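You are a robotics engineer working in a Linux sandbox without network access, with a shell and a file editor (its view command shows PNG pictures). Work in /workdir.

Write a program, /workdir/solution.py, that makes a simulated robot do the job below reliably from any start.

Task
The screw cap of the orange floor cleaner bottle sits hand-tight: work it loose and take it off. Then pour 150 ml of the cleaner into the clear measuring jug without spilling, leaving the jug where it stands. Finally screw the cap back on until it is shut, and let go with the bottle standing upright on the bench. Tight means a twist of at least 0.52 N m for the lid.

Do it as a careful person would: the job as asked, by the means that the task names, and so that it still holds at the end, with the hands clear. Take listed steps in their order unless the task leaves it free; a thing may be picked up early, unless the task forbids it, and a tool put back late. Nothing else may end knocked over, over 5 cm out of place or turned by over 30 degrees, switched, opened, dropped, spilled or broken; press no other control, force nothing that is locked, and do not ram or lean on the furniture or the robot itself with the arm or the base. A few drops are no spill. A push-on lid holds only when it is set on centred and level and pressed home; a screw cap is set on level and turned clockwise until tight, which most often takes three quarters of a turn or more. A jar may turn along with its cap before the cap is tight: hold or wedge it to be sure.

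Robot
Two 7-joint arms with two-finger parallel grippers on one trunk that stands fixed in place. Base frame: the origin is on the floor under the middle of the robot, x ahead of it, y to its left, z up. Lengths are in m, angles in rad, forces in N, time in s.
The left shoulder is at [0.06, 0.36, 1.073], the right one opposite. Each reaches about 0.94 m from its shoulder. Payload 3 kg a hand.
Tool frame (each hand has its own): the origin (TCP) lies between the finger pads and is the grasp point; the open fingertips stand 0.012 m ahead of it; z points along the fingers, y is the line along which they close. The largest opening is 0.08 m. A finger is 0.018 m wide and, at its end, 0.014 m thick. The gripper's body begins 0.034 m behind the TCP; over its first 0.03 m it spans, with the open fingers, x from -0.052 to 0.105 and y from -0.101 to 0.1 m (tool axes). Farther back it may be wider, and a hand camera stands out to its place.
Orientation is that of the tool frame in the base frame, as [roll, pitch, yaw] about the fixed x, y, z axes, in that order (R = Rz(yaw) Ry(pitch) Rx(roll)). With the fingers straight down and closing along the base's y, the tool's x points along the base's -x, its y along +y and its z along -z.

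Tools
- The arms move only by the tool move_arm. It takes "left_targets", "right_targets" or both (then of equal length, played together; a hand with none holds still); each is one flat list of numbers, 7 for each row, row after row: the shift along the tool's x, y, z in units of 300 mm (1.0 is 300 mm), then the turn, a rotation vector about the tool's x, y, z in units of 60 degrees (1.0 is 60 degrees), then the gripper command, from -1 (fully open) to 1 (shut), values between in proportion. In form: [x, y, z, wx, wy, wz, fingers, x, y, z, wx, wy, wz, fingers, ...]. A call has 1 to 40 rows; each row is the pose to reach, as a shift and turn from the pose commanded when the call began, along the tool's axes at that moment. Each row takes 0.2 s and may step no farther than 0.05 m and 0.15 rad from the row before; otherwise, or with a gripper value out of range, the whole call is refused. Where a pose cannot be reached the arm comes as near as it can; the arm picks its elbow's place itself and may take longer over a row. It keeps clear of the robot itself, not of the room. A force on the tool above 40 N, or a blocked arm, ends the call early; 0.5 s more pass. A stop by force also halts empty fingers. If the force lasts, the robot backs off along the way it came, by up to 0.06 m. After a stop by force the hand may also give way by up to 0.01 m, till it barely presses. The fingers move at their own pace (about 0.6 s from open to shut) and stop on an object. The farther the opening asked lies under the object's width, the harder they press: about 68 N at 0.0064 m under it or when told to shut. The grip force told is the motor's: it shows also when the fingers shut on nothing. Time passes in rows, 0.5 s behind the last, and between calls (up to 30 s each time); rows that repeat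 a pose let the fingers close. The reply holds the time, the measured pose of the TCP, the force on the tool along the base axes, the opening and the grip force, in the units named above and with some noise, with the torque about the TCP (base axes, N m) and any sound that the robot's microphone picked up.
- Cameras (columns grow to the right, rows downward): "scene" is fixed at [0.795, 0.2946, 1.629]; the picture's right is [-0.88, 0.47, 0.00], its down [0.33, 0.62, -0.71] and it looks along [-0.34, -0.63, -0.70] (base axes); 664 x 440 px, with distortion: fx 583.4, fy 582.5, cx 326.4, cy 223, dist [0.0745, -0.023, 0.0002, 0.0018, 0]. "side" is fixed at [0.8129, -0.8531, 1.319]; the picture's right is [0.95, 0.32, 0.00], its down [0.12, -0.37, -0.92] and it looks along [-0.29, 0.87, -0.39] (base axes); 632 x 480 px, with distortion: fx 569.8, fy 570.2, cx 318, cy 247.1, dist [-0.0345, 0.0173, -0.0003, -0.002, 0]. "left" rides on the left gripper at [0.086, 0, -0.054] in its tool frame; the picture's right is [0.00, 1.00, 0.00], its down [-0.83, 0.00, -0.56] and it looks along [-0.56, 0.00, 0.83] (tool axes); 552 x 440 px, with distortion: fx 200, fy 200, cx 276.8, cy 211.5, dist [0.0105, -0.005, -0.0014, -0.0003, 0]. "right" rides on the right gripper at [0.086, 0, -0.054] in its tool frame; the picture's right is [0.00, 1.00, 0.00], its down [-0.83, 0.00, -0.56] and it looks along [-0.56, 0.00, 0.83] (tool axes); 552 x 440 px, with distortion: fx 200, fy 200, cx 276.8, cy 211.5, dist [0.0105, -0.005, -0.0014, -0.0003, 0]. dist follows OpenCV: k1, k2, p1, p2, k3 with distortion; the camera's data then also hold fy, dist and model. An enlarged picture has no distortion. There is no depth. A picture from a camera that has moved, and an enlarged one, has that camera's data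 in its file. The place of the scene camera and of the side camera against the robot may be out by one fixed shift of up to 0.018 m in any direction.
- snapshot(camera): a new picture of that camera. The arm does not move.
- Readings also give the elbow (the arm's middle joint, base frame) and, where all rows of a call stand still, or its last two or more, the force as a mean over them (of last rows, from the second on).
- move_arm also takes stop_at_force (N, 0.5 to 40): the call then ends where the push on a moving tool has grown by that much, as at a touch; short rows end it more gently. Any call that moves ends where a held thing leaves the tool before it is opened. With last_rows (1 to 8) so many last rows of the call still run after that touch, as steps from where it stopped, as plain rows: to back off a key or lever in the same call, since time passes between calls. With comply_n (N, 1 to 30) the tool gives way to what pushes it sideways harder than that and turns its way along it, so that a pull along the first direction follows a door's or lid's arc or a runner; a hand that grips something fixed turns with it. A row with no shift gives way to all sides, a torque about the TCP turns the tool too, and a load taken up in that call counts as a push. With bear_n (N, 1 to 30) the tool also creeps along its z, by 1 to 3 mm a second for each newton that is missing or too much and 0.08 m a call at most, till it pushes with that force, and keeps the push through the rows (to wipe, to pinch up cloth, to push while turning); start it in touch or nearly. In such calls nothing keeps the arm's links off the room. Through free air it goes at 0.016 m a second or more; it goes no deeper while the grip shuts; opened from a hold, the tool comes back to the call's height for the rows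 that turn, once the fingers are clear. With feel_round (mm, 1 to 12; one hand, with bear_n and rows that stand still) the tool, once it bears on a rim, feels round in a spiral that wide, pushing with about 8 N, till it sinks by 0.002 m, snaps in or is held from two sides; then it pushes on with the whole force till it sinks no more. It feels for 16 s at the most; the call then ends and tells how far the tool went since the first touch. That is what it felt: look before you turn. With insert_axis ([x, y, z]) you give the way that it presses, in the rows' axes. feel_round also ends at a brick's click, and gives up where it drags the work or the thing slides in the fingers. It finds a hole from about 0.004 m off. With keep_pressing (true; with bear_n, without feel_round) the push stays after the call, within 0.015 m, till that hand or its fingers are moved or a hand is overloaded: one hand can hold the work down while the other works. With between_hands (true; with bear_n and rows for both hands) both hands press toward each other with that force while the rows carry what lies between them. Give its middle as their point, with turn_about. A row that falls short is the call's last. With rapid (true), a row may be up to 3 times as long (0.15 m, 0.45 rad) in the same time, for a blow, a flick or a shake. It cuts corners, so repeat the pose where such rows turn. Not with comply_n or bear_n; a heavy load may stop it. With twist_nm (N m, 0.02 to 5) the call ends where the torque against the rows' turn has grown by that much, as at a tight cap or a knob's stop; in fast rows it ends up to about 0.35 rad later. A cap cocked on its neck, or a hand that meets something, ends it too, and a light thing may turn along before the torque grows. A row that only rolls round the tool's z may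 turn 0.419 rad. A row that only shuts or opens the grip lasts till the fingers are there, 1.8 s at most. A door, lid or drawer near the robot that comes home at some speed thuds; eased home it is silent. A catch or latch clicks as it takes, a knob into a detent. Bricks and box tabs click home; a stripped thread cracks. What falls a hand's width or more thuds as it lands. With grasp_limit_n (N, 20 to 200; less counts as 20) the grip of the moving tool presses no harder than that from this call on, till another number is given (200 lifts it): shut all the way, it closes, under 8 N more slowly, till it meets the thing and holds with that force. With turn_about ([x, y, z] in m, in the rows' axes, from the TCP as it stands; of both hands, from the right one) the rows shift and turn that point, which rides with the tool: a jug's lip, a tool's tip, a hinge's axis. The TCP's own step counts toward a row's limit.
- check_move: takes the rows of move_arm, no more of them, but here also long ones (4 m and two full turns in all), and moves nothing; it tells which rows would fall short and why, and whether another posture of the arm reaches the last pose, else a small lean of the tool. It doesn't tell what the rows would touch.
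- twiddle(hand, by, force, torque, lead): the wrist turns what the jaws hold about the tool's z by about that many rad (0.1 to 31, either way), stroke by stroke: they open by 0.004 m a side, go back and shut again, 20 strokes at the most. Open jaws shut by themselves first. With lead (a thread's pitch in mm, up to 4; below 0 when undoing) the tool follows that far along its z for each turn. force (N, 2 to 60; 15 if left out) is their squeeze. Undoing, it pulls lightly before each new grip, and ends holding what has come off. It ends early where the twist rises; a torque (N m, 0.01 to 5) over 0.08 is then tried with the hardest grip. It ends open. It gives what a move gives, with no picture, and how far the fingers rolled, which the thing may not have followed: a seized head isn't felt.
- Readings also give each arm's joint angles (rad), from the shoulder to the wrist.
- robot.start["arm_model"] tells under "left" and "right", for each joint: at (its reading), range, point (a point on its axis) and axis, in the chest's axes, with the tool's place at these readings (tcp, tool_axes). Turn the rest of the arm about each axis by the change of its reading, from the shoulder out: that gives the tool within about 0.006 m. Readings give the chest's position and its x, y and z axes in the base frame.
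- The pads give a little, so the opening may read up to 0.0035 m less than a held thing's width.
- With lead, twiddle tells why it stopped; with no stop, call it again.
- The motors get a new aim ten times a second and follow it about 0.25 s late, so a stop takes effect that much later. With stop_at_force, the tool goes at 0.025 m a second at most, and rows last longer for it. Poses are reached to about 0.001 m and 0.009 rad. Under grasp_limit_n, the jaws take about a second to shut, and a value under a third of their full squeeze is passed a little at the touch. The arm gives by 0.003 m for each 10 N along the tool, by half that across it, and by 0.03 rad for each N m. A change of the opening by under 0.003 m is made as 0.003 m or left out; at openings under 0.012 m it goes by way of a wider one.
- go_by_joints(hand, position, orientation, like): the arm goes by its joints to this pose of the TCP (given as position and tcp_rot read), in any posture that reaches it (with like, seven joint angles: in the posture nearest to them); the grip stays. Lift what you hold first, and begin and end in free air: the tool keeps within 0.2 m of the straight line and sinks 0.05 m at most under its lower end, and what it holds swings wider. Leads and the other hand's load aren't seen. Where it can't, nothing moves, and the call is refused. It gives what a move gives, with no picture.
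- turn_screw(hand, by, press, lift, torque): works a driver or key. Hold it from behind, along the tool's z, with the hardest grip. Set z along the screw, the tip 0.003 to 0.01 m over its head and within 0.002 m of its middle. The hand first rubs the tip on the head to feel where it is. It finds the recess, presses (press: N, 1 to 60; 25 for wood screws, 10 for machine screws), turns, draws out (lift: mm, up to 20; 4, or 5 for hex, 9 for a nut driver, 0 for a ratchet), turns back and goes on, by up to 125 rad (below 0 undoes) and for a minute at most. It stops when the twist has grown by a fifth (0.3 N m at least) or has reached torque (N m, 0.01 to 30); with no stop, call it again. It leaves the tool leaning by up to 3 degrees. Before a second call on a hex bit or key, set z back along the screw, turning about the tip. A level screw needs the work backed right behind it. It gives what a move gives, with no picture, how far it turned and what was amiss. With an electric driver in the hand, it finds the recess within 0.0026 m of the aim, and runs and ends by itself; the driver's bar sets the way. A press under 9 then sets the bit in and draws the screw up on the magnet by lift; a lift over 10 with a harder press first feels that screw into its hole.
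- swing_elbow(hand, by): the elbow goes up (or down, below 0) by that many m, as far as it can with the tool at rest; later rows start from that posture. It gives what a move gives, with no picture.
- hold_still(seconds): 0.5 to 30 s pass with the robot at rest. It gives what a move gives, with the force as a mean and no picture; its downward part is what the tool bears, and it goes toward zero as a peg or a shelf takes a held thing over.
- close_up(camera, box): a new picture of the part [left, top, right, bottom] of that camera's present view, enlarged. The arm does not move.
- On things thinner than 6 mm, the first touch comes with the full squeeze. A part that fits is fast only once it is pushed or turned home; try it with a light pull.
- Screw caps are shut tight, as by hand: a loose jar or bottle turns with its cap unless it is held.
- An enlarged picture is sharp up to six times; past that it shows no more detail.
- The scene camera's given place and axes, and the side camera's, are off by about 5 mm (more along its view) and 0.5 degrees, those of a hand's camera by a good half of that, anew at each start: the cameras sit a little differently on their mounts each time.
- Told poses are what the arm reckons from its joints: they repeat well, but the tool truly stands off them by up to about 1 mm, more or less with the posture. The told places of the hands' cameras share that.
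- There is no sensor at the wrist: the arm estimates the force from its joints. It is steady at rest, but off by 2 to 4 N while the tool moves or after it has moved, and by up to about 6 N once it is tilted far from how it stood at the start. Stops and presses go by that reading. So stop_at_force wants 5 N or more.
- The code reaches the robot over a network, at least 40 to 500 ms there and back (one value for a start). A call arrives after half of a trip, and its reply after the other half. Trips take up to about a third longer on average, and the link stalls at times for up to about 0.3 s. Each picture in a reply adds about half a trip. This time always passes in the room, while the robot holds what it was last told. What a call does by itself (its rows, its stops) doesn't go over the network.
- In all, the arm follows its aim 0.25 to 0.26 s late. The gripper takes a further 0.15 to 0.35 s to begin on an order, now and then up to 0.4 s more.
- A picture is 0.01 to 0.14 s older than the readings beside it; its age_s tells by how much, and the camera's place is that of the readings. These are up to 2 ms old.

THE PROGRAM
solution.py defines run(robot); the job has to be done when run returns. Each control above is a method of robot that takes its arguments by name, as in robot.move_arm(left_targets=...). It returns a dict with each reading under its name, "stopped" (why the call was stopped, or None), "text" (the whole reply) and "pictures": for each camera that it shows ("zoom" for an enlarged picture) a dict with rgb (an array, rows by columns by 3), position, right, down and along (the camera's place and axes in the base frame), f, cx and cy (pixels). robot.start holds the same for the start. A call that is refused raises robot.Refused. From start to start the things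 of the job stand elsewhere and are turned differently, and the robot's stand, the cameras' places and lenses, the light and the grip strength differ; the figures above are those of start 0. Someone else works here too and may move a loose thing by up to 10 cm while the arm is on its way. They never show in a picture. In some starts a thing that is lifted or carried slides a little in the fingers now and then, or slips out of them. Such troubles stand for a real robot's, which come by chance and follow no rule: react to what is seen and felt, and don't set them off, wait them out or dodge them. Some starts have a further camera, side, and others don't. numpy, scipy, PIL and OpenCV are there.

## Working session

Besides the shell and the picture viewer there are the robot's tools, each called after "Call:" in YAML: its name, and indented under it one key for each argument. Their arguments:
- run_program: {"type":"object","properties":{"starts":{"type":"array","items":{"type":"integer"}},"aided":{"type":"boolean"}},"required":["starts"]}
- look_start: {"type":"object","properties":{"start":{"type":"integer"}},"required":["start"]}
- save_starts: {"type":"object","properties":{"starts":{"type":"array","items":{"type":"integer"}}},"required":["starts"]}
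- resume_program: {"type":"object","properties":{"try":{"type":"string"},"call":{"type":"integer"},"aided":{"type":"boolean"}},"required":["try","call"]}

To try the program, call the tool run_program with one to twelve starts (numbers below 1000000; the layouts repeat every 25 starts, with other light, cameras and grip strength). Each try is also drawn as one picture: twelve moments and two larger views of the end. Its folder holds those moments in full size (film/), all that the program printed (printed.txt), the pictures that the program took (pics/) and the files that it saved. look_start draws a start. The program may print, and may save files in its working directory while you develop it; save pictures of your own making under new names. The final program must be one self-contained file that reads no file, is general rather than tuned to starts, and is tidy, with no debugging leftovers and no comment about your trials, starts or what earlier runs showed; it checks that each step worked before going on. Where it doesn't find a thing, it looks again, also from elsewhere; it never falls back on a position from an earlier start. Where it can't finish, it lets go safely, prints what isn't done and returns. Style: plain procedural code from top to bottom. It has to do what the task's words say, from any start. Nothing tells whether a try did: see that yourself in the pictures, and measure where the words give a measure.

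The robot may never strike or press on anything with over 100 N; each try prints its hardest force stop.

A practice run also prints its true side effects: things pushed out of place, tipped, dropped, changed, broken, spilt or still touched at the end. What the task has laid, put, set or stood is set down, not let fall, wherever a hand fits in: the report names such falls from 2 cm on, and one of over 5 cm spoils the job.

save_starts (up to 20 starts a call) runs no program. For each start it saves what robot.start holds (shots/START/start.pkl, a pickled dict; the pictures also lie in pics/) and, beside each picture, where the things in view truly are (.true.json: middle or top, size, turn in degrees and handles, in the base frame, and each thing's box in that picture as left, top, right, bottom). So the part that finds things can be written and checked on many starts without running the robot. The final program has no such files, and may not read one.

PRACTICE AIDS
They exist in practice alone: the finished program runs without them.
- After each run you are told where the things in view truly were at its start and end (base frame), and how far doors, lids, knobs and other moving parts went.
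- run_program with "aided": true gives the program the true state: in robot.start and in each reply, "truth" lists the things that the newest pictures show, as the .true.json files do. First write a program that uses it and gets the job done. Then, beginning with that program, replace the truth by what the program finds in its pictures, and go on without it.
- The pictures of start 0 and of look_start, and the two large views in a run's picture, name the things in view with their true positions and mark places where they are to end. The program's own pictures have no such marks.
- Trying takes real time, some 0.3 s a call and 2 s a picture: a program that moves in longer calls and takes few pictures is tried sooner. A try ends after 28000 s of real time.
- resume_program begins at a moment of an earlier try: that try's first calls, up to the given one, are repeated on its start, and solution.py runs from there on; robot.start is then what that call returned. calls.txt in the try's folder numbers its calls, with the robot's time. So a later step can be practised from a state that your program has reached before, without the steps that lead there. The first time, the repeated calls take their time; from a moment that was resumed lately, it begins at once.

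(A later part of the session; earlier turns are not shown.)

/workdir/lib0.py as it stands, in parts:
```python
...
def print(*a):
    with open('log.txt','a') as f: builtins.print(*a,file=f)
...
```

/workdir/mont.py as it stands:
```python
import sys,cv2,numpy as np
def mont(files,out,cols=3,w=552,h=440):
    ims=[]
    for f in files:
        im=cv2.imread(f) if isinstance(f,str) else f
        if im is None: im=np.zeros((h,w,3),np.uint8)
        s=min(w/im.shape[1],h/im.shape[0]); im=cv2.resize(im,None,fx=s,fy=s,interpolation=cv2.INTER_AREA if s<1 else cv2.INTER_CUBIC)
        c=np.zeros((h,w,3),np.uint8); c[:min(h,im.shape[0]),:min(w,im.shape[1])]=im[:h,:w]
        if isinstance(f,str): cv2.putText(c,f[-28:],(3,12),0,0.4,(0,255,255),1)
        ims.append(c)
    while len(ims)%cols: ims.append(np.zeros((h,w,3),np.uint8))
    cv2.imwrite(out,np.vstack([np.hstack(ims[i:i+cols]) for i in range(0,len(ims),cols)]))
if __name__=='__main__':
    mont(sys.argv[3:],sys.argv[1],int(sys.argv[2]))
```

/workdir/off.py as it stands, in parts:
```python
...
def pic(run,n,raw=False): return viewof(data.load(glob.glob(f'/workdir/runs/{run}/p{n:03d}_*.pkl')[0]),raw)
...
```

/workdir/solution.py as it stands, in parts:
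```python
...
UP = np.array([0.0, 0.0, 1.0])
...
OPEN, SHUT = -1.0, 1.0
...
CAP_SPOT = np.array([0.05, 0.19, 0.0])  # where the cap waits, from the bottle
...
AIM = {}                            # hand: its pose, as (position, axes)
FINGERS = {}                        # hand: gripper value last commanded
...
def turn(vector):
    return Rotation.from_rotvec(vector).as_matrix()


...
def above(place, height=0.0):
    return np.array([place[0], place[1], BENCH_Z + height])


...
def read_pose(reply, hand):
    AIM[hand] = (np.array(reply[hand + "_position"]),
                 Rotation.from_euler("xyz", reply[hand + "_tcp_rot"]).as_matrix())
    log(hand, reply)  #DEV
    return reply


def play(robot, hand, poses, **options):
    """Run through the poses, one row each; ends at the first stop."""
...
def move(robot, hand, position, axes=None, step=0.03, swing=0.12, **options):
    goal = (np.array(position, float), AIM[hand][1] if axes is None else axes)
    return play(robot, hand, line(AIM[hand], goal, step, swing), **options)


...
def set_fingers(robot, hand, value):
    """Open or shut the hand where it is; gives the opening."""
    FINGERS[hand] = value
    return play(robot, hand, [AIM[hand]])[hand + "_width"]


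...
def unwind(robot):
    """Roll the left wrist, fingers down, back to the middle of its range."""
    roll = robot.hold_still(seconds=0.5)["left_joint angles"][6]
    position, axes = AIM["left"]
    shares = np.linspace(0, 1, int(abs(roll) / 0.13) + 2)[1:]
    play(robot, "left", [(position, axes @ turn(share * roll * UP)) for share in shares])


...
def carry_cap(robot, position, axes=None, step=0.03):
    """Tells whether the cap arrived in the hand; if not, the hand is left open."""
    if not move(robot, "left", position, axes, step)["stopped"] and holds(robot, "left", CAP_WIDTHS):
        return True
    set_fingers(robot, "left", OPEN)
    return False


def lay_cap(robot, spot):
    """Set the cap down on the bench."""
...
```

```bash
cd /workdir && cat src/e_job.py | tail -n +421; cat src/z_dev.py; cat build.sh; cat off.py; cat sm.py; cat vw.py
```

```text
            if pick_cap(robot, cap):
                cap = station + CAP_SPOT
                lay_cap(robot, cap)
            continue
        if bottle is None:
            bottle = stand_bottle(robot, grip, station)
            bottle, _ = fit_neck(look_from_both_sides(robot, seat_of(bottle)), bottle, OPEN_BOTTLE)
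        if pick_cap(robot, cap):
            return bottle, cap
    raise Trouble("the cap cannot be taken up from the bench")


def close_bottle(robot, edge, jug, grip, cap, shut_height):
    """Stand the bottle down and screw the cap on till it is tight and as low as when it was shut."""
    bottle = rim = None
    tight = False
    for _ in range(14):
        if rim is None:
            bottle, cap = fetch_cap(robot, edge, jug, grip, bottle, cap)
            set_cap_on(robot, seat_of(bottle))
        elif tight:
            tight = False
            if unscrew(robot, rim):
                set_cap_on(robot, seat_of(bottle))
        elif grip_cap(robot, rim):
            if rim[2] > shut_height + 0.008:
                set_cap_on(robot, seat_of(bottle))
            else:
                tight = "rose" in twiddle(robot, by=16, lead=3, torque=TIGHT_NM)
        leave_cap(robot)
        rim = fit_cap_on_neck(look_from_both_sides(robot, seat_of(bottle)), seat_of(bottle))
        if tight and rim is not None and rim[2] < shut_height + 0.0015:
            return upright(rim)
    raise Trouble("the cap does not go back on tight")


# ---------------------------------------------------------------- pouring

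def tipped(jug, degrees):
    """The bottle's pose when it is tipped that far to its left, with its lip over the jug."""
    heading = heading_of(jug - RIGHT_SHOULDER) - np.radians(50)
    axes = turn(-np.radians(degrees) * ahead(heading)) @ turn(heading * UP)
    short = np.interp(degrees, [0, 40, 55, 75, 90], [0.08, 0.06, 0.03, 0.02, 0.016])
    height = np.interp(degrees, [0, 40, 55, 75, 85, 95], [0.425, 0.325, 0.265, 0.195, 0.18, 0.172])
    return above(jug, height) - short * ahead(heading + np.pi / 2) - axes @ LIP, axes


def tip(robot, jug, grip, degrees, pace=2.5):
    """Tip the bottle on or back to that angle, by pace degrees a row."""
    now = np.degrees(lean_of(chain(AIM["right"], inverse(grip))))
    angles = np.linspace(now, degrees, int(abs(degrees - now) / pace) + 2)[1:]
    reply = play(robot, "right", [chain(tipped(jug, angle), grip) for angle in angles])
    if reply["stopped"]:
        raise Trouble(f"the right hand was stopped over the jug: {reply['stopped']}")
    return degrees


def watch_pose(edge, jug, high):
    """The left hand's pose from which it sees the jug from above its rim, or from its side."""
    eye = above([np.clip(jug[0], edge + 0.1, edge + 0.16), max(jug[1] + 0.25, -0.17)])
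    if high:
        return above(eye, 0.36), tool_axes(heading_of(jug - eye), 1.0)
    return above(eye, 0.1 + 0.4 * apart(jug, eye)), tool_axes(heading_of(jug - eye), 0.55)


def come_to_jug(robot, edge, jug, grip):
    """Both hands to the jug, wherever it stands by now; gives its place."""
    for _ in range(4):
        travel(robot, "right", *chain(tipped(jug, 0), grip), step=0.025)
        travel(robot, "left", *watch_pose(edge, jug, True))
        seen = sight_jug(robot, "left", jug)
        if seen is not None and apart(seen, jug) < 0.012:
            travel(robot, "left", *watch_pose(edge, jug, False))
            level = sight_jug(robot, "left", seen)
            if level is not None and apart(seen, level) < 0.015:
                return seen
        position, axes = watch_pose(edge, jug, True)
        jug = find_jug(robot, "left", edge, [(position + [x, y, 0.0], axes) for x, y in ((0, 0.05), (-0.1, 0.12), (0.05, 0.2))])
        stand_by(robot, station_for(edge, jug))
    raise Trouble("the jug does not stay in one place")


def level(robot, jug, empty):
    robot.hold_still(seconds=0.5)
    return read_jug(look(robot, "left", above(jug, 0.02), 0.06), empty, jug)


def dose(robot, jug, grip, degrees):
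    """Tip the bottle on in small steps, reading the jug after each, till it holds the dose; gives the ml."""
    empty = look(robot, "left", above(jug, 0.02), 0.06)
    poured, per_degree, last = 0.0, 50.0, None
    while poured < DOSE_ML - 4 and degrees < 125:
        if poured < 0.5:
            step = 2.5 if degrees < 72 else 1.5
        else:
            step = np.clip(0.7 * (DOSE_ML - poured) / per_degree, 0.1, 1.2)
        degrees = tip(robot, jug, grip, degrees + step, pace=1.0)
        for count in range(12):
            before, poured = poured, level(robot, jug, empty)
            log("pour", degrees, poured, per_degree)  #DEV
            if poured + 0.7 * max(poured - before, 0) > DOSE_ML:
                tip(robot, jug, grip, degrees - 5)
                robot.hold_still(seconds=2)
                poured = level(robot, jug, empty)
                log("back", poured)  #DEV
                break
            if poured < 0.5 or (count > 1 and poured - before < 1.0):
                break
        if last is not None:
            per_degree = np.clip(0.5 * per_degree + 0.5 * (poured - last) / step, 15, 80)
        last = poured if poured > 30 else None
    tip(robot, jug, grip, degrees - 12)
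    robot.hold_still(seconds=2)
    return level(robot, jug, empty)


def pour(robot, edge, jug, grip):
    """Pour the dose and right the bottle again; gives the ml."""
    try:
        tip(robot, jug, grip, 50)
        grip = sight_grip(robot, grip)
        return dose(robot, jug, grip, tip(robot, jug, grip, 56, pace=1.5))
    finally:
        tip(robot, jug, grip, 0)
        look(robot, "left", above(jug, 0.06), 0.1)  #DEV


# ---------------------------------------------------------------- the job

def let_go(robot, station):
    """Set down whatever the hands hold and take them away."""
    try:
        if FINGERS["left"] == SHUT and holds(robot, "left", CAP_WIDTHS):
            feel_down(robot, "left", AIM["left"][0][2] - BENCH_Z - 0.013, 6)
        set_fingers(robot, "left", OPEN)
        rise(robot, "left", 0.4)
        if FINGERS["right"] == SHUT:
            if holds(robot, "right", BODY_WIDTHS) and AIM["right"][0][2] > BENCH_Z + 0.14:
                stand_by(robot, station)
                travel(robot, "right", *body_grasp(upright(station, 0.0, 0.2)), step=0.025)
            feel_down(robot, "right", AIM["right"][0][2] - BENCH_Z - 0.09, 8)
            set_fingers(robot, "right", OPEN)
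            draw_back(robot, "right", 0.1)
    except (Trouble, robot.Refused) as trouble:
        print(f"The hands could not be cleared: {trouble}.")


def run(robot):
    for hand in ("left", "right"):
        read_pose(robot.start, hand)
        FINGERS[hand] = OPEN
    undone = ["take the cap off", f"pour {DOSE_ML:.0f} ml", "screw the cap back on"]
    edge = jug = None
    try:
        edge, jug, bottle = survey(robot)
        turn_right_hand_level(robot)
        bottle = secure_bottle(robot, edge, jug, bottle)

        bottle, rim = study_cap(robot, bottle)
        cap = bottle[0] + CAP_SPOT
        if unscrew(robot, rim):
            lay_cap(robot, cap)
        undone.remove("take the cap off")

        grip = lift_bottle(robot, bottle)
        try:
            jug = come_to_jug(robot, edge, jug, grip)
            poured = pour(robot, edge, jug, grip)
            print(f"The jug holds {poured:.0f} ml.")
            log("POURED", poured)  #DEV
            if abs(poured - DOSE_ML) < 15:
                undone.remove(f"pour {DOSE_ML:.0f} ml")
        except Trouble as trouble:
            print(f"Pouring failed: {trouble}.")
            log("TROUBLE", trouble)  #DEV

        bottle = close_bottle(robot, edge, jug, grip, cap, rim[2])
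        undone.remove("screw the cap back on")
        set_fingers(robot, "right", OPEN)
        draw_back(robot, "right", 0.12)
        if not still_there(robot, bottle):
            undone.append("leave the bottle standing")
        rise(robot, "left", 0.42)
    except (Trouble, robot.Refused) as trouble:
        print(f"Stopped: {trouble}.")
        log("TROUBLE", trouble)  #DEV
        let_go(robot, None if jug is None else station_for(edge, jug))
    print("Not done: " + ", ".join(undone) + "." if undone else "Done.")



import builtins, pickle, sys
_T = {}
_N = [0]
def log(*a):
    if len(a) == 2 and isinstance(a[1], dict) and a[0] in ("left", "right"):
        h, r = a
        for t in r.get("truth", []): _T[t["name"]] = t
        s = "%s t=%.0f p=%s F=%s Tz=%.2f w=%.4f q=%s %s" % (h[0].upper(), r["t"], np.round(AIM[h][0], 4).tolist(), r[h + "_contact_force"], r[h + "_wrist_torque"][2], r[h + "_width"], np.round(r[h + "_joint angles"], 1).tolist(), (r.get("stopped") or "")[:110])
        extra = {k: v for k, v in r.items() if k in ("heard", "fingers rolled", "strokes")}
        if extra: s += " EXTRA " + str(extra)
    else:
        s = "# %d " % _N[0] + " ".join(str(np.round(x, 4).tolist()) if isinstance(x, (np.ndarray, float, np.floating)) else str(x) for x in a)
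    with open("log.txt", "a") as f: builtins.print(s, file=f)
def note(reply, hand):
    fresh = []
    for t in reply.get("truth", []):
        _T[t["name"]] = t; fresh.append(t["name"])
    _N[0] += 1
    keep = {k: v for k, v in _T.items() if k in ("lid", "floor cleaner bottle", "measuring jug")}
    pic = dict(next(iter(reply["pictures"].values())))
    pic["png"] = cv2.imencode(".png", pic.pop("rgb"))[1]
    tag = sys._getframe(2).f_code.co_name
    pickle.dump({"pic": pic, "truth": keep, "fresh": fresh, "aim": dict(AIM), "hand": hand, "camera": CAMERA[hand], "caller": sys._getframe(3).f_code.co_name}, open("p%03d_%s.pkl" % (_N[0], tag), "wb"))
def off(kind, x):
    t = _T.get({"jug": "measuring jug", "cap": "lid", "heldcap": "lid"}.get(kind, "floor cleaner bottle"))
    if t is None: return ""
    c = np.array(t["centre"]); mm = lambda v: np.round(v * 1000, 1).tolist()
    if kind == "jug": return "OFF %s" % mm((x - c + 0.0165 * ahead(np.radians(t["yaw"])))[:2])
    mid = x[0] + x[1][:, 2] * (0.012 if "cap" in kind else 0.124)
    return "OFF %s yaw %.0f tilt %.1f/%s" % (mm(mid - c), (np.degrees(yaw_of(x)) - t["yaw"] + 90) % 180 - 90, np.degrees(lean_of(x)), t["tilt"])
#!/bin/bash
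cd /workdir
if [ "$1" = final ]; then cat src/a_head.py src/b_move.py src/c_see.py src/d_find.py src/e_job.py | grep -v '#DEV' > solution.py
else cat src/a_head.py src/b_move.py src/c_see.py src/d_find.py src/e_job.py src/z_dev.py > solution.py; fi
python3 -c "import solution" && python3 -m pyflakes solution.py 2>/dev/null; wc -l solution.py
# offline access to the program's parts
import numpy as np,cv2,geo,data,glob
from mont import mont
for _f in ('a_head','b_move','c_see','d_find','e_job'): exec(open(f'/workdir/src/{_f}.py').read())
np.set_printoptions(suppress=True,precision=4,linewidth=170)
LOG=[]
def log(*a): LOG.append(a)
def off(*a): return ''
def jugaxis(t): return above(np.array(t['centre'])-.0165*ahead(np.radians(t['yaw'])),0)
def viewof(d,raw=False):
    p=d['pic']; c=d['camera']; v=dict(as_view(p),colour=cv2.GaussianBlur(p['rgb'].astype(np.float32),(0,0),1)/c['white'],d=d)
    return v if raw else remounted(v,c['error'])
def pic(run,n,raw=False): return viewof(data.load(glob.glob(f'/workdir/runs/{run}/p{n:03d}_*.pkl')[0]),raw)
def pics(run,tag,raw=False): return [viewof(d,raw) for d in data.find(run,tag)]
def image(view):
    im=np.clip(view['colour'][:,:,::-1]*150,0,255).astype(np.uint8).copy(); cv2.putText(im,view['d']['file'].split('runs/')[1][:-4],(3,16),0,0.6,(0,255,255),1); return im
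def draw(view,solid,im=None,col=(0,255,0)):
    if im is None: im=image(view)
    s,sh,n,l=outline(view,solid)
    for u in project(view,marks_on(solid,s,sh)): cv2.circle(im,tuple(np.round(u*8).astype(int).tolist()),6,col,-1,cv2.LINE_AA,3)
    return im
import sys,re,glob,numpy as np
for r in sys.argv[1:]:
    L=open(r+'/log.txt').read().splitlines(); out=[]; on=None
    for l in L:
        w=l.split()
        o=re.search(r'OFF (\[[^]]*\])',l); o=o.group(1).replace(' ','') if o else ''
        if l[0]=='#':
            k=w[2]
            if k=='edge': out.append('edge '+w[3])
            if k=='pour' and on is None and float(w[4])>.5: on=w[3]; out.append('onset '+on)
            if k=='POURED': out.append('%.0fml'%float(w[3]))
            if k in('ONRIM','TROUBLE','ODD'): out.append(' '.join(w[1:]))
            if k=='inhand': out.append('inhand'+o)
            if k=='neck': out.append('neck'+o)
            if k=='onneck': out.append('z%.1f/%.2f'%(float(w[5][:-1])*1000-988,float(w[6])))
            if k=='bottle' and float(w[7])<.7: out.append('%s:bottle%.2f%s'%(w[1],float(w[7]),o))
            if k=='jug' and float(w[6])<.5: out.append('%s:jug%.2f%s'%(w[1],float(w[6]),o))
            if k=='cap' and float(w[6])<.9: out.append('%s:cap%.2f%s'%(w[1],float(w[6]),o))
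            if k=='grip' and float(w[9])<.6: out.append('%s:grip%.2f%s'%(w[1],float(w[9]),o))
        else:
            if 'left the tool' in l: out.append('%s-LOST@%s'%(l[0],re.search(r'p=(\[[^]]*\])',l).group(1).replace(' ','')))
            elif 'heard' in l: out.append(l[0]+'-heard:'+l.split("'heard':")[1])
            m=re.search(r"rolled': ([-\d.]+)",l)
            if m: out.append('roll%.1f'%float(m.group(1)))
            if re.search('blocked|overload|40 N|exceed',l): out.append('STOP '+l[-110:])
    print(r.split('/')[-1],' '.join(out))
from off import *; import sys
run=sys.argv[1]; ims=[image(pic(run,int(n))) for n in sys.argv[2:]]
mont(ims,'v/a.png',min(4,len(ims)),400,320)
```

```bash
cd /workdir && ls runs | tail -20; grep -n "" runs/014_start5/log.txt | sed -n 50,125p | cut -c1-260; cat runs/014_start5/calls.txt | sed -n 60,130p | cut -c1-200
```

```text
003_start10
004_start10
005_start10
006_start10
007_start10
008_start10
009_start10
010_start1
010_start2
011_start0
012_start0
012_start3
012_start4
013_start4
014_start11
014_start5
014_start6
014_start7
014_start8
014_start9
50:# 15 bottle [0.7332, 0.0966, 0.76] -0.0171 0.9402 OFF [-3.8, 0.6, 0.0] yaw 1 tilt 0.0/0
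51:R t=72 p=[0.7097, 0.0966, 0.8596] F=[-3.5, 2.0, -1.6] Tz=-0.32 w=0.0799 q=[0.6, 0.9, 0.2, 1.5, -2.3, 1.1, -0.6] 
52:# 16 bottle [0.7333, 0.0966, 0.76] 0.0003 0.8639 OFF [-3.7, 0.6, 0.0] yaw 2 tilt 0.0/0
53:R t=74 p=[0.7097, 0.0968, 0.8598] F=[-3.3, 2.1, -1.6] Tz=-0.33 w=0.0580 q=[0.6, 0.9, 0.2, 1.5, -2.3, 1.1, -0.6] 
54:L t=75 p=[0.7322, 0.0968, 1.0696] F=[3.8, 1.4, 1.8] Tz=-0.06 w=0.0796 q=[0.5, 0.6, -0.1, 1.2, 0.1, 1.3, 1.5] 
55:L t=81 p=[0.7331, 0.0962, 1.07] F=[2.3, 2.2, 0.1] Tz=0.00 w=0.0796 q=[0.2, 0.6, 0.2, 1.2, -0.1, 1.3, -0.8] 
56:# 18 neck [0.7365, 0.0963, 0.988] 0.0026 0.8538 [-0.0033, -0.0001, 0.0007, -0.0021, -0.0004, 0.0003] OFF [-0.6, 0.5, 0.0] yaw 1 tilt 0.2/0
57:L t=84 p=[0.7367, 0.0967, 1.0427] F=[1.6, 2.1, 2.0] Tz=-0.01 w=0.0796 q=[0.3, 0.6, 0.1, 1.3, -0.1, 1.3, -0.2] 
58:L t=86 p=[0.7369, 0.0962, 1.0023] F=[2.5, 1.6, 1.1] Tz=-0.08 w=0.0796 q=[0.3, 0.6, 0.1, 1.3, -0.1, 1.2, -0.2] 
59:# 19 neck [0.7366, 0.0964, 0.988] 0.0025 0.8486 [-0.0034, -0.0001, -0.0002, -0.0029, 0.0003, 0.0005] OFF [-0.6, 0.6, 0.0] yaw 1 tilt 0.1/0
60:# 19 onneck [0.7365, 0.0962, 0.9883] 0.6382 OFF [-0.5, 0.2, 1.3] yaw 2 tilt 0.0/0
61:L t=88 p=[0.7364, 0.096, 1.0435] F=[2.3, 2.2, 0.9] Tz=-0.07 w=0.0796 q=[0.3, 0.6, 0.1, 1.3, -0.1, 1.3, -0.2] 
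62:L t=90 p=[0.7366, 0.096, 1.0024] F=[1.8, 0.7, 0.9] Tz=0.06 w=0.0796 q=[0.3, 0.6, 0.1, 1.3, -0.1, 1.2, -0.2] 
63:L t=92 p=[0.7367, 0.0963, 1.0025] F=[2.6, 2.5, 0.8] Tz=0.03 w=0.0385 q=[0.3, 0.6, 0.1, 1.3, -0.1, 1.2, -0.2] 
64:L t=96 p=[0.7365, 0.0965, 1.0029] F=[3.1, 3.9, 1.2] Tz=-0.03 w=0.0385 q=[0.4, 0.6, 0.0, 1.3, -0.0, 1.2, 0.5] 
65:L t=115 p=[0.736, 0.0973, 1.0108] F=[1.1, 2.3, -0.5] Tz=-0.05 w=0.0389 q=[0.5, 0.6, -0.2, 1.3, 0.1, 1.2, 1.8] it has come off its thread and is still held EXTRA {'fingers rolled': -4.538, 'strokes': 2}
66:L t=116 p=[0.736, 0.0973, 1.0108] F=[0.9, 2.4, -0.5] Tz=-0.05 w=0.0385 q=[0.5, 0.6, -0.2, 1.3, 0.1, 1.2, 1.8] 
67:L t=118 p=[0.7362, 0.0965, 1.0348] F=[3.6, 1.9, -1.6] Tz=-0.09 w=0.0385 q=[0.5, 0.6, -0.2, 1.3, 0.1, 1.3, 1.8] 
68:L t=119 p=[0.7362, 0.0964, 1.0348] F=[3.6, 2.0, -1.6] Tz=-0.10 w=0.0385 q=[0.5, 0.6, -0.2, 1.3, 0.1, 1.3, 1.8] 
69:L t=124 p=[0.7362, 0.0964, 1.0353] F=[2.4, 2.6, 0.6] Tz=-0.16 w=0.0385 q=[0.3, 0.6, 0.1, 1.3, -0.0, 1.3, 0.1] 
70:L t=127 p=[0.7863, 0.2867, 1.0351] F=[1.7, 3.4, 1.1] Tz=-0.11 w=0.0385 q=[-0.0, 0.6, 0.2, 1.3, -0.1, 1.3, -1.3] 
71:L t=128 p=[0.7864, 0.2867, 1.0348] F=[1.8, 3.1, 0.8] Tz=-0.13 w=0.0385 q=[-0.0, 0.6, 0.2, 1.3, -0.1, 1.3, -1.3] 
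72:L t=131 p=[0.7869, 0.2863, 0.7995] F=[3.2, 2.5, 0.6] Tz=0.00 w=0.0385 q=[-0.0, 0.9, 0.2, 1.4, -0.2, 0.9, -1.3] 
73:L t=132 p=[0.7869, 0.2864, 0.7996] F=[3.2, 2.5, 0.8] Tz=0.01 w=0.0385 q=[-0.0, 0.9, 0.2, 1.4, -0.2, 0.9, -1.3] 
74:L t=136 p=[0.787, 0.2862, 0.7748] F=[2.7, 1.8, 2.0] Tz=-0.05 w=0.0385 q=[-0.0, 1.0, 0.2, 1.4, -0.2, 0.8, -1.3] stopped in row 14 (left hand): the force on the tool changed by as much as was asked; the commanded pose now l
75:L t=137 p=[0.787, 0.2862, 0.7748] F=[2.7, 2.1, 0.7] Tz=0.02 w=0.0799 q=[-0.0, 1.0, 0.2, 1.4, -0.2, 0.8, -1.3] 
76:L t=139 p=[0.7863, 0.2866, 0.8599] F=[2.0, 4.1, -0.2] Tz=0.00 w=0.0799 q=[-0.0, 0.8, 0.2, 1.4, -0.2, 0.9, -1.3] 
77:L t=142 p=[0.7857, 0.2872, 1.1] F=[3.7, 2.8, -0.8] Tz=-0.05 w=0.0799 q=[-0.0, 0.6, 0.2, 1.1, -0.1, 1.4, -1.3] 
78:L t=143 p=[0.7564, 0.3165, 1.1206] F=[2.2, 0.2, 0.4] Tz=-0.17 w=0.0799 q=[-0.3, 0.5, 0.4, 1.4, 0.3, 1.3, -1.6] 
79:# 20 grip [-0.0272, -0.0003, 0.0998] [-0.0005, -0.002, 0.0025] 0.9526 OFF [-0.1, 0.5, 0.0] yaw 1 tilt 0.1/0
80:R t=145 p=[0.7103, 0.0972, 0.8754] F=[-0.2, 1.5, -4.3] Tz=-0.31 w=0.0580 q=[0.6, 0.9, 0.2, 1.6, -2.3, 1.1, -0.6] 
81:R t=146 p=[0.7103, 0.0973, 0.8754] F=[-0.2, 1.6, -4.3] Tz=-0.31 w=0.0580 q=[0.6, 0.9, 0.2, 1.6, -2.3, 1.1, -0.6] 
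82:# 21 grip [-0.0268, -0.0005, 0.0997] [0.0019, -0.0022, 0.0064] 0.953 OFF [0.2, 0.5, -0.4] yaw 1 tilt 0.3/0
83:R t=150 p=[0.7089, 0.0963, 1.0454] F=[-0.5, 0.9, -7.2] Tz=-0.34 w=0.0580 q=[0.5, 0.6, 0.2, 1.7, -2.2, 1.0, -0.8] 
84:# 22 grip [-0.0272, 0.0002, 0.0997] [-0.0005, -0.0032, -0.0082] 0.7567 OFF [0.2, -0.6, 0.5] yaw 0 tilt 0.3/0
85:R t=155 p=[0.7368, -0.2846, 1.0387] F=[-0.2, 3.3, -5.8] Tz=-0.53 w=0.0572 q=[0.3, 0.4, 0.0, 2.0, -2.0, 1.2, -0.7] 
86:L t=159 p=[0.8082, 0.0222, 1.1187] F=[1.7, 1.3, 1.6] Tz=-0.11 w=0.0799 q=[0.1, 1.1, 0.7, 0.5, -0.1, 1.4, -1.1] 
87:# 23 jug [0.819, -0.228, 0.76] 0.6881 OFF [0.4, -2.4]
88:L t=161 p=[0.8113, 0.0216, 0.9623] F=[-0.2, 1.7, 1.4] Tz=0.15 w=0.0799 q=[-0.2, 1.1, 0.9, 1.2, 0.3, 0.8, -1.6]  EXTRA {'heard': 'thud, thud, thud'}
89:# 24 jug [0.82, -0.235, 0.76] 0.744 OFF [1.4, -9.4]
90:R t=166 p=[0.6938, -0.3345, 0.9654] F=[0.3, -0.4, -5.5] Tz=-0.08 w=0.0562 q=[0.3, 0.4, -0.0, 2.2, -2.0, 1.2, -1.4] 
91:# 25 grip [-0.0349, -0.0002, 0.0998] [-0.0012, 0.104, 0.0187] 0.6977 OFF [-0.3, 1.0, 0.7] yaw 0 tilt 50.3/50
92:R t=168 p=[0.6894, -0.3277, 0.954] F=[0.9, -1.5, -4.6] Tz=-0.08 w=0.0562 q=[0.3, 0.4, -0.1, 2.2, -2.1, 1.3, -1.4] 
93:R t=169 p=[0.6884, -0.3287, 0.9517] F=[-0.2, -1.1, -4.3] Tz=-0.20 w=0.0562 q=[0.3, 0.4, -0.1, 2.2, -2.1, 1.3, -1.4] 
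94:# 27 pour 58.5 0.0 50.0
95:R t=172 p=[0.6877, -0.3296, 0.9484] F=[-0.5, 0.6, -3.7] Tz=-0.28 w=0.0562 q=[0.3, 0.4, -0.1, 2.2, -2.1, 1.3, -1.5] 
96:# 28 pour 61.0 0.0 50.0
97:R t=175 p=[0.6875, -0.3301, 0.9462] F=[-1.5, 0.4, -3.9] Tz=-0.01 w=0.0562 q=[0.4, 0.4, -0.1, 2.2, -2.1, 1.3, -1.5] 
98:# 29 pour 63.5 0.0 50.0
99:R t=177 p=[0.6859, -0.3317, 0.9431] F=[-1.9, 1.0, -5.7] Tz=-0.13 w=0.0562 q=[0.4, 0.4, -0.1, 2.2, -2.1, 1.3, -1.5] 
100:# 30 pour 66.0 0.0 50.0
101:R t=180 p=[0.6871, -0.331, 0.9402] F=[-0.9, 1.7, -3.6] Tz=-0.14 w=0.0562 q=[0.4, 0.5, -0.1, 2.2, -2.1, 1.3, -1.6] 
102:# 31 pour 68.5 0.0 50.0
103:R t=183 p=[0.6855, -0.3321, 0.9381] F=[-0.3, 0.9, -4.7] Tz=-0.24 w=0.0562 q=[0.4, 0.5, -0.1, 2.2, -2.1, 1.3, -1.6] 
104:# 32 pour 71.0 0.0 50.0
105:R t=186 p=[0.6863, -0.3314, 0.9359] F=[-0.3, 0.1, -4.6] Tz=-0.21 w=0.0562 q=[0.4, 0.5, -0.1, 2.2, -2.1, 1.3, -1.7] 
106:# 33 pour 73.5 0.0 50.0
107:R t=188 p=[0.6863, -0.3314, 0.9338] F=[-1.0, -0.4, -3.5] Tz=-0.05 w=0.0562 q=[0.4, 0.5, -0.1, 2.2, -2.1, 1.3, -1.7] 
108:# 34 pour 75.0 0.0 50.0
109:R t=191 p=[0.6855, -0.3312, 0.9353] F=[-0.9, -3.1, -5.0] Tz=0.07 w=0.0562 q=[0.4, 0.5, -0.1, 2.2, -2.1, 1.3, -1.7] 
110:# 35 pour 76.5 0.0 50.0
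111:R t=193 p=[0.6862, -0.3318, 0.9372] F=[1.8, -1.2, -4.5] Tz=-0.23 w=0.0562 q=[0.4, 0.5, -0.1, 2.2, -2.1, 1.3, -1.7] 
112:# 36 pour 78.0 0.0 50.0
113:R t=196 p=[0.6869, -0.331, 0.9396] F=[-1.8, -1.0, -7.2] Tz=0.00 w=0.0562 q=[0.4, 0.4, -0.1, 2.2, -2.1, 1.3, -1.8] 
114:# 37 pour 79.5 0.0 50.0
115:R t=198 p=[0.6864, -0.3315, 0.9398] F=[-1.4, -0.5, -4.8] Tz=0.01 w=0.0562 q=[0.4, 0.4, -0.1, 2.2, -2.1, 1.3, -1.8] 
116:# 38 pour 81.0 0.0 50.0
117:R t=201 p=[0.686, -0.3315, 0.9414] F=[0.2, -1.1, -4.3] Tz=-0.17 w=0.0562 q=[0.4, 0.4, -0.1, 2.2, -2.1, 1.3, -1.8] 
118:# 39 pour 82.5 0.0 50.0
119:R t=203 p=[0.6867, -0.3306, 0.9437] F=[-0.1, 1.0, -4.5] Tz=-0.28 w=0.0562 q=[0.4, 0.4, -0.1, 2.2, -2.1, 1.3, -1.9] 
120:# 40 pour 84.0 0.0 50.0
121:R t=206 p=[0.6869, -0.3301, 0.9462] F=[-0.5, 0.7, -4.8] Tz=-0.20 w=0.0562 q=[0.4, 0.4, -0.1, 2.2, -2.1, 1.3, -1.9] 
122:# 41 pour 85.5 0.0 50.0
123:R t=208 p=[0.6877, -0.3298, 0.9469] F=[-1.3, 0.5, -6.9] Tz=-0.28 w=0.0562 q=[0.4, 0.4, -0.1, 2.2, -2.1, 1.3, -1.9] 
124:# 42 pour 87.0 0.0 50.0
125:R t=211 p=[0.6878, -0.3295, 0.9508] F=[-1.8, -1.3, -6.4] Tz=0.04 w=0.0562 q=[0.4, 0.4, -0.1, 2.2, -2.1, 1.3, -1.9] 
60 86.5 s close_up
61 87.8 s move_arm
62 90.4 s move_arm
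63 92.1 s move_arm
64 95.5 s move_arm
65 114.6 s twiddle
66 116.0 s move_arm
67 118.0 s move_arm
68 118.9 s move_arm
69 120.1 s hold_still
70 123.5 s move_arm
71 127.2 s move_arm
72 128.1 s move_arm
73 131.2 s move_arm
74 132.1 s move_arm
75 135.6 s move_arm
76 137.4 s move_arm
77 138.9 s move_arm
78 141.6 s move_arm
79 143.4 s move_arm
80 143.6 s close_up
81 145.4 s move_arm
82 146.3 s move_arm
83 146.4 s close_up
84 149.5 s move_arm
85 149.6 s close_up
86 155.0 s move_arm
87 158.8 s move_arm
88 158.9 s close_up
89 160.9 s move_arm
90 161.1 s close_up
91 165.9 s move_arm
92 166.1 s close_up
93 167.7 s move_arm
94 167.8 s close_up
95 169.2 s move_arm
96 170.4 s hold_still
97 170.5 s close_up
98 171.9 s move_arm
99 173.1 s hold_still
100 173.2 s close_up
101 174.7 s move_arm
102 175.8 s hold_still
103 176.0 s close_up
104 177.4 s move_arm
105 178.5 s hold_still
106 178.7 s close_up
107 180.1 s move_arm
108 181.2 s hold_still
109 181.4 s close_up
110 182.8 s move_arm
111 184.0 s hold_still
112 184.1 s close_up
113 185.5 s move_arm
114 186.7 s hold_still
115 186.8 s close_up
116 188.0 s move_arm
117 189.2 s hold_still
118 189.4 s close_up
119 190.6 s move_arm
120 191.7 s hold_still
121 191.9 s close_up
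122 193.1 s move_arm
123 194.2 s hold_still
124 194.4 s close_up
125 195.6 s move_arm
126 196.7 s hold_still
127 196.9 s close_up
128 198.1 s move_arm
129 199.2 s hold_still
130 199.4 s close_up
```

```bash
cd /workdir && python3 vw.py 014_start5 20 21 22 23 24 25 && python3 - <<'E'
from off import *
for n in range(19,26):
    d=pic('014_start5',n)['d']; print(n,d['truth'].get('lid'), 'lid' in d['fresh'], d['aim']['left'][0])
E
ls runs/014_start5/film; ls runs/014_start5 | head -80
```

```text
19 {'name': 'lid', 'centre': [0.737, 0.096, 0.999], 'size': [0.04, 0.04, 0.024], 'yaw': 178.0, 'tilt': 0, 'foot_top_z': [0.987, 1.011]} True [0.7369 0.0962 1.0023]
20 {'name': 'lid', 'centre': [0.736, 0.314, 1.119], 'size': [0.04, 0.04, 0.024], 'yaw': -50.0, 'tilt': 28, 'foot_top_z': [1.096, 1.142]} True [0.7564 0.3165 1.1206]
21 {'name': 'lid', 'centre': [0.737, 0.313, 1.119], 'size': [0.04, 0.04, 0.024], 'yaw': -50.0, 'tilt': 28, 'foot_top_z': [1.096, 1.142]} True [0.7564 0.3165 1.1206]
22 {'name': 'lid', 'centre': [0.737, 0.313, 1.119], 'size': [0.04, 0.04, 0.024], 'yaw': -50.0, 'tilt': 28, 'foot_top_z': [1.096, 1.142]} True [0.7564 0.3165 1.1206]
23 {'name': 'lid', 'centre': [0.788, 0.019, 1.118], 'size': [0.04, 0.04, 0.024], 'yaw': -50.0, 'tilt': 34, 'foot_top_z': [1.093, 1.143]} True [0.8082 0.0222 1.1187]
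24 {'name': 'lid', 'centre': [1.038, 0.31, 0.772], 'size': [0.04, 0.04, 0.024], 'yaw': -40.0, 'tilt': 180, 'foot_top_z': [0.76, 0.784]} True [0.8113 0.0216 0.9623]
25 {'name': 'lid', 'centre': [1.038, 0.31, 0.772], 'size': [0.04, 0.04, 0.024], 'yaw': -40.0, 'tilt': 180, 'foot_top_z': [0.76, 0.784]} True [0.8113 0.0216 0.9623]
00_0s.png
01_16s.png
02_34s.png
03_51s.png
04_72s.png
05_92s.png
06_139s.png
07_166s.png
08_194s.png
09_229s.png
10_271s.png
11_320s.png
calls.txt
film
film.png
log.txt
p001_survey.pkl
p002_find_jug.pkl
p003_sight_jug.pkl
p004_find_bottle.pkl
p005_find_bottle.pkl
p006_sight_bottle.pkl
p007_sight_bottle.pkl
p008_sight_bottle.pkl
p009_sight_bottle.pkl
p010_sight_bottle.pkl
p011_sight_bottle.pkl
p012_sight_bottle.pkl
p013_sight_bottle.pkl
p014_sight_bottle.pkl
p015_sight_bottle.pkl
p016_sight_bottle.pkl
p017_look_from_both_sides.pkl
p018_look_from_both_sides.pkl
p019_study_cap.pkl
p020_sight_grip.pkl
p021_sight_grip.pkl
p022_sight_grip.pkl
p023_sight_jug.pkl
p024_sight_jug.pkl
p025_sight_grip.pkl
p026_dose.pkl
p027_level.pkl
p028_level.pkl
p029_level.pkl
p030_level.pkl
p031_level.pkl
p032_level.pkl
p033_level.pkl
p034_level.pkl
p035_level.pkl
p036_level.pkl
p037_level.pkl
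p038_level.pkl
p039_level.pkl
p040_level.pkl
p041_level.pkl
p042_level.pkl
p043_level.pkl
p044_level.pkl
p045_level.pkl
p046_level.pkl
p047_level.pkl
p048_level.pkl
p049_level.pkl
p050_level.pkl
p051_level.pkl
p052_level.pkl
p053_level.pkl
p054_level.pkl
p055_level.pkl
p056_level.pkl
p057_level.pkl
p058_level.pkl
p059_level.pkl
p060_level.pkl
p061_level.pkl
p062_level.pkl
p063_level.pkl
p064_level.pkl
p065_level.pkl
p066_level.pkl
p067_pour.pkl
p068_find_cap.pkl
p069_find_cap.pkl
p070_find_cap.pkl
p071_find_cap.pkl
pics
printed.txt
solution.py
```

View /workdir/v/a.png

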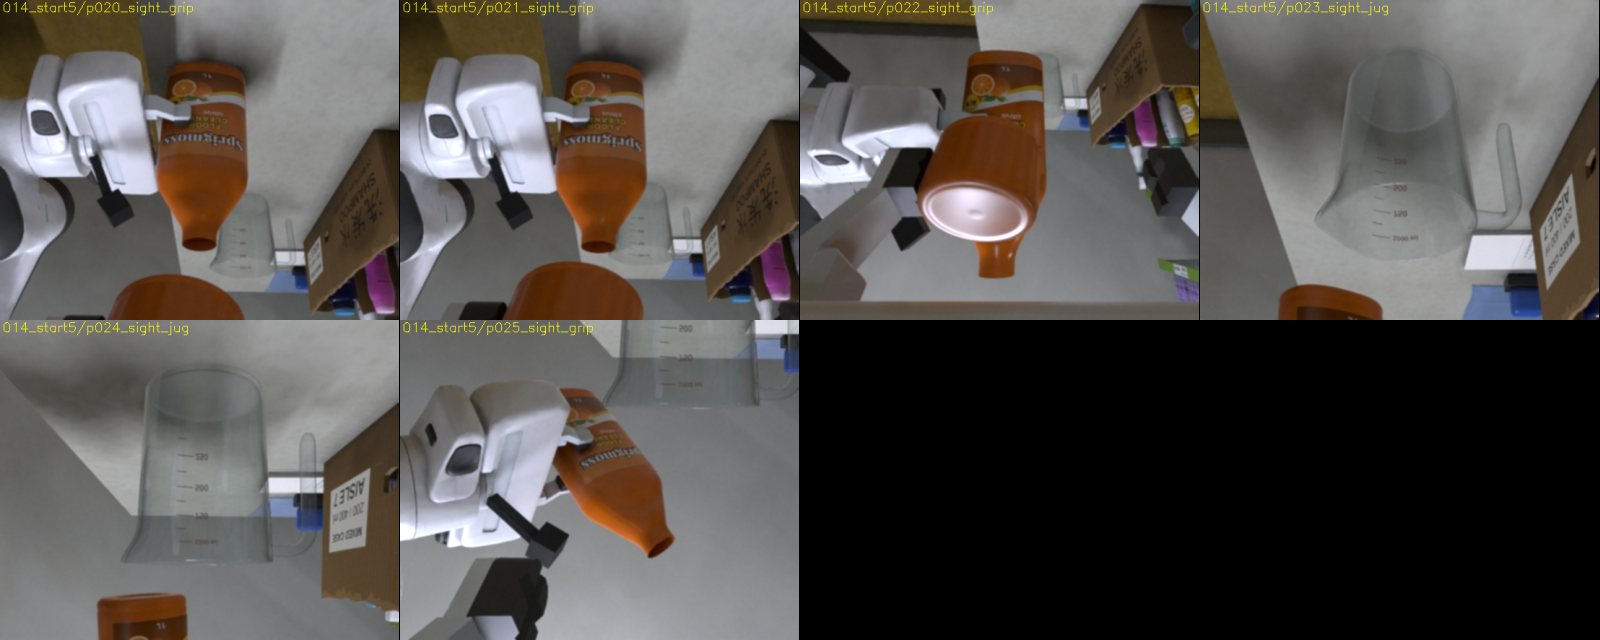

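```bash
cd /workdir && ./build.sh && cat >> solution.py <<'E'

def lid(robot, tag):
    r = robot.snapshot(camera="left")
    t = [t for t in r["truth"] if t["name"] == "lid"]
    print(tag, r["t"], np.round(AIM["left"][0], 4), t[0]["centre"] if t else None, t[0]["tilt"] if t else None)

def run(robot):
    for hand in ("left", "right"):
        read_pose(robot.start, hand)
        FINGERS[hand] = SHUT
    p0 = AIM["left"][0].copy()
    lid(robot, "start")
    print(set_fingers(robot, "left", -0.2)); lid(robot, "part open")
    print(set_fingers(robot, "left", OPEN)); lid(robot, "open")
    robot.hold_still(seconds=3); lid(robot, "waited")
    move(robot, "left", p0 + 0.015 * UP); lid(robot, "up")
    move(robot, "left", p0); lid(robot, "down")
    FINGERS["left"] = SHUT
    print(play(robot, "left", [AIM["left"]], grasp_limit_n=20)["left_width"]); lid(robot, "soft shut")
    print(set_fingers(robot, "left", OPEN)); lid(robot, "open")
    move(robot, "left", p0 + 0.015 * UP); lid(robot, "up")
    move(robot, "left", p0); lid(robot, "down")
    move(robot, "left", p0, AIM["left"][1] @ turn(0.3*UP)); lid(robot, "rolled")
    move(robot, "left", p0 + 0.015 * UP); lid(robot, "up")
E
```

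```text
1093 solution.py
```

Call:
resume_program:
  try: "014_start5"
  call: 75
  aided: true

```text
start 5: the program crashed; ended at 136 s after 1 calls; force stops 0; side effects: floor cleaner is still touched; floor cleaner/cap is still touched; picture: runs/015_start5/film.png
truly, at the start (base frame, m): floor cleaner bottle middle [0.724, -0.037, 0.884], turned 110.0 degrees; measuring jug middle [0.835, -0.227, 0.832], turned -5.0 degrees; lid middle [0.724, -0.037, 0.999], turned 110.0 degrees
truly, at the end (base frame, m): floor cleaner bottle middle [0.737, 0.096, 0.884], turned 178.0 degrees; measuring jug middle [0.835, -0.227, 0.832], turned -5.0 degrees; lid middle [0.787, 0.286, 0.772], turned -53.0 degrees; returned shampoo bottle middle [0.965, 0.385, 0.85], turned -90.0 degrees; returned shampoo flip lid middle [0.965, 0.385, 0.945], turned to -0.0 degrees (shut 0.0, open 150.0); hand scanner middle [1.04, 0.14, 0.844], turned 90.0 degrees; scanner trigger middle [1.042, 0.14, 0.866], slid to -0.0 (shut 0.0, open 0.005); ticket printer middle [1.099, 0.505, 0.802], turned -90.0 degrees; price checker middle [1.19, 0.31, 0.86], turned -70.0 degrees; shampoo bottle middle [1.103, -0.03, 0.784], turned -90.0 degrees; printer lid middle [1.149, 0.505, 0.859], turned to -0.0 degrees (shut 0.0, open 105.0)
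truly, parts that move: scanner trigger slides from 0 (shut) to 5 (open) mm: -0 at the start, -0 to -0 on the way, -0 at the end; returned shampoo flip lid turns from 0 (shut) to 150 (open) degrees: -0 at the start, -0 to -0 on the way, -0 at the end; printer lid turns from 0 (shut) to 105 (open) degrees: -0 at the start, -0 to -0 on the way, -0 at the end
Traceback (most recent call last):
  File "solution.py", line 1105, in run
    lid(robot, "start")
    ~~~^^^^^^^^^^^^^^^^
  File "solution.py", line 1098, in lid
    print(tag, r["t"], np.round(AIM["left"][0], 4), t[0]["centre"] if t else None, t[0]["tilt"] if t else None)
               ~^^^^^
KeyError: 't'
```

```bash
cd /workdir && sed -i 's/print(tag, r\["t"\], /print(tag, /' solution.py
```

```text
(no output)
```

Call:
resume_program:
  try: "014_start5"
  call: 75
  aided: true

```text
start 5: the program ran to its end; ended at 156 s after 23 calls; force stops 0; side effects: floor cleaner is still touched; floor cleaner/cap is still touched; picture: runs/016_start5/film.png
truly, at the start (base frame, m): floor cleaner bottle middle [0.724, -0.037, 0.884], turned 110.0 degrees; measuring jug middle [0.835, -0.227, 0.832], turned -5.0 degrees; lid middle [0.724, -0.037, 0.999], turned 110.0 degrees
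truly, at the end (base frame, m): floor cleaner bottle middle [0.737, 0.096, 0.884], turned 178.0 degrees; measuring jug middle [0.835, -0.227, 0.832], turned -5.0 degrees; lid middle [0.767, 0.29, 0.788], turned -71.0 degrees; returned shampoo bottle middle [0.965, 0.385, 0.85], turned -90.0 degrees; returned shampoo flip lid middle [0.965, 0.385, 0.945], turned to -0.0 degrees (shut 0.0, open 150.0); hand scanner middle [1.04, 0.14, 0.844], turned 90.0 degrees; scanner trigger middle [1.042, 0.14, 0.866], slid to -0.0 (shut 0.0, open 0.005); ticket printer middle [1.099, 0.505, 0.802], turned -90.0 degrees; price checker middle [1.19, 0.31, 0.86], turned -70.0 degrees; shampoo bottle middle [1.103, -0.03, 0.784], turned -90.0 degrees; printer lid middle [1.149, 0.505, 0.859], turned to -0.0 degrees (shut 0.0, open 105.0)
truly, parts that move: returned shampoo flip lid turns from 0 (shut) to 150 (open) degrees: -0 at the start, -0 to -0 on the way, -0 at the end; scanner trigger slides from 0 (shut) to 5 (open) mm: -0 at the start, -0 to -0 on the way, -0 at the end; printer lid turns from 0 (shut) to 105 (open) degrees: -0 at the start, -0 to -0 on the way, -0 at the end
start [0.7868 0.2865 0.775 ] [0.787, 0.286, 0.772] 0
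0.0482
part open [0.7868 0.2865 0.7749] [0.783, 0.286, 0.774] 4
0.0799
open [0.7868 0.2865 0.7749] [0.767, 0.285, 0.774] 4
waited [0.7868 0.2865 0.7749] [0.767, 0.285, 0.774] 4
up [0.7867 0.2866 0.7891] [0.767, 0.285, 0.788] 4
down [0.7866 0.2869 0.7759] [0.767, 0.286, 0.774] 4
0.0392
soft shut [0.7867 0.2858 0.7761] [0.787, 0.286, 0.774] 3
0.0796
open [0.7867 0.2858 0.7761] [0.767, 0.285, 0.775] 3
up [0.7872 0.2873 0.7891] [0.768, 0.286, 0.788] 3
down [0.7869 0.2859 0.7762] [0.767, 0.284, 0.774] 3
rolled [0.7873 0.2872 0.7748] [0.768, 0.291, 0.773] 4
up [0.7853 0.2861 0.7889] [0.767, 0.29, 0.788] 4
```

```bash
cd /workdir && ./build.sh && cat >> solution.py <<'E'

def lid(robot, tag):
    r = robot.snapshot(camera="left")
    t = [t for t in r["truth"] if t["name"] == "lid"]
    print(tag, np.round(AIM["left"][0], 4), t[0]["centre"] if t else None, t[0]["tilt"] if t else None)

def run(robot):
    for hand in ("left", "right"):
        read_pose(robot.start, hand)
        FINGERS[hand] = SHUT
    p0 = AIM["left"][0].copy()
    lid(robot, "start")
    r = play(robot, "left", [AIM["left"]], grasp_limit_n=25); print(r["left_width"], r["left_grasp_force"]); lid(robot, "soft shut")
    print(carry_cap(robot, above(p0, 0.275), step=0.006))
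    unwind(robot)
    r = play(robot, "left", [AIM["left"]]); print(r["left_width"], r["left_grasp_force"])
    lay_cap(robot, above(p0) + CAP_SPOT)
    lid(robot, "laid")
E
```

```text
1093 solution.py
```

Call:
resume_program:
  try: "014_start5"
  call: 65
  aided: true

```text
start 5: the program ran to its end; ended at 142 s after 17 calls; force stops 0; side effects: floor cleaner is still touched; picture: runs/017_start5/film.png
truly, at the start (base frame, m): floor cleaner bottle middle [0.724, -0.037, 0.884], turned 110.0 degrees; measuring jug middle [0.835, -0.227, 0.832], turned -5.0 degrees; lid middle [0.724, -0.037, 0.999], turned 110.0 degrees
truly, at the end (base frame, m): floor cleaner bottle middle [0.737, 0.096, 0.884], turned 178.0 degrees; measuring jug middle [0.835, -0.227, 0.832], turned -5.0 degrees; lid middle [0.787, 0.287, 0.772], turned -54.0 degrees; returned shampoo bottle middle [0.965, 0.385, 0.85], turned -90.0 degrees; returned shampoo flip lid middle [0.965, 0.385, 0.945], turned to -0.0 degrees (shut 0.0, open 150.0); hand scanner middle [1.04, 0.14, 0.844], turned 90.0 degrees; scanner trigger middle [1.042, 0.14, 0.866], slid to -0.0 (shut 0.0, open 0.005); ticket printer middle [1.099, 0.505, 0.802], turned -90.0 degrees; price checker middle [1.19, 0.31, 0.86], turned -70.0 degrees; shampoo bottle middle [1.103, -0.03, 0.784], turned -90.0 degrees; printer lid middle [1.149, 0.505, 0.859], turned to -0.0 degrees (shut 0.0, open 105.0)
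truly, parts that move: scanner trigger slides from 0 (shut) to 5 (open) mm: -0 at the start, -0 to -0 on the way, -0 at the end; returned shampoo flip lid turns from 0 (shut) to 150 (open) degrees: -0 at the start, -0 to -0 on the way, -0 at the end; printer lid turns from 0 (shut) to 105 (open) degrees: -0 at the start, -0 to -0 on the way, -0 at the end
start [0.7359 0.0974 1.0109] [0.736, 0.097, 1.008] 0
0.0389 27.7
soft shut [0.7359 0.0974 1.0109] [0.736, 0.097, 1.008] 0
True
0.0389 28.9
laid [0.7871 0.2863 0.8609] [0.787, 0.287, 0.772] 0
```

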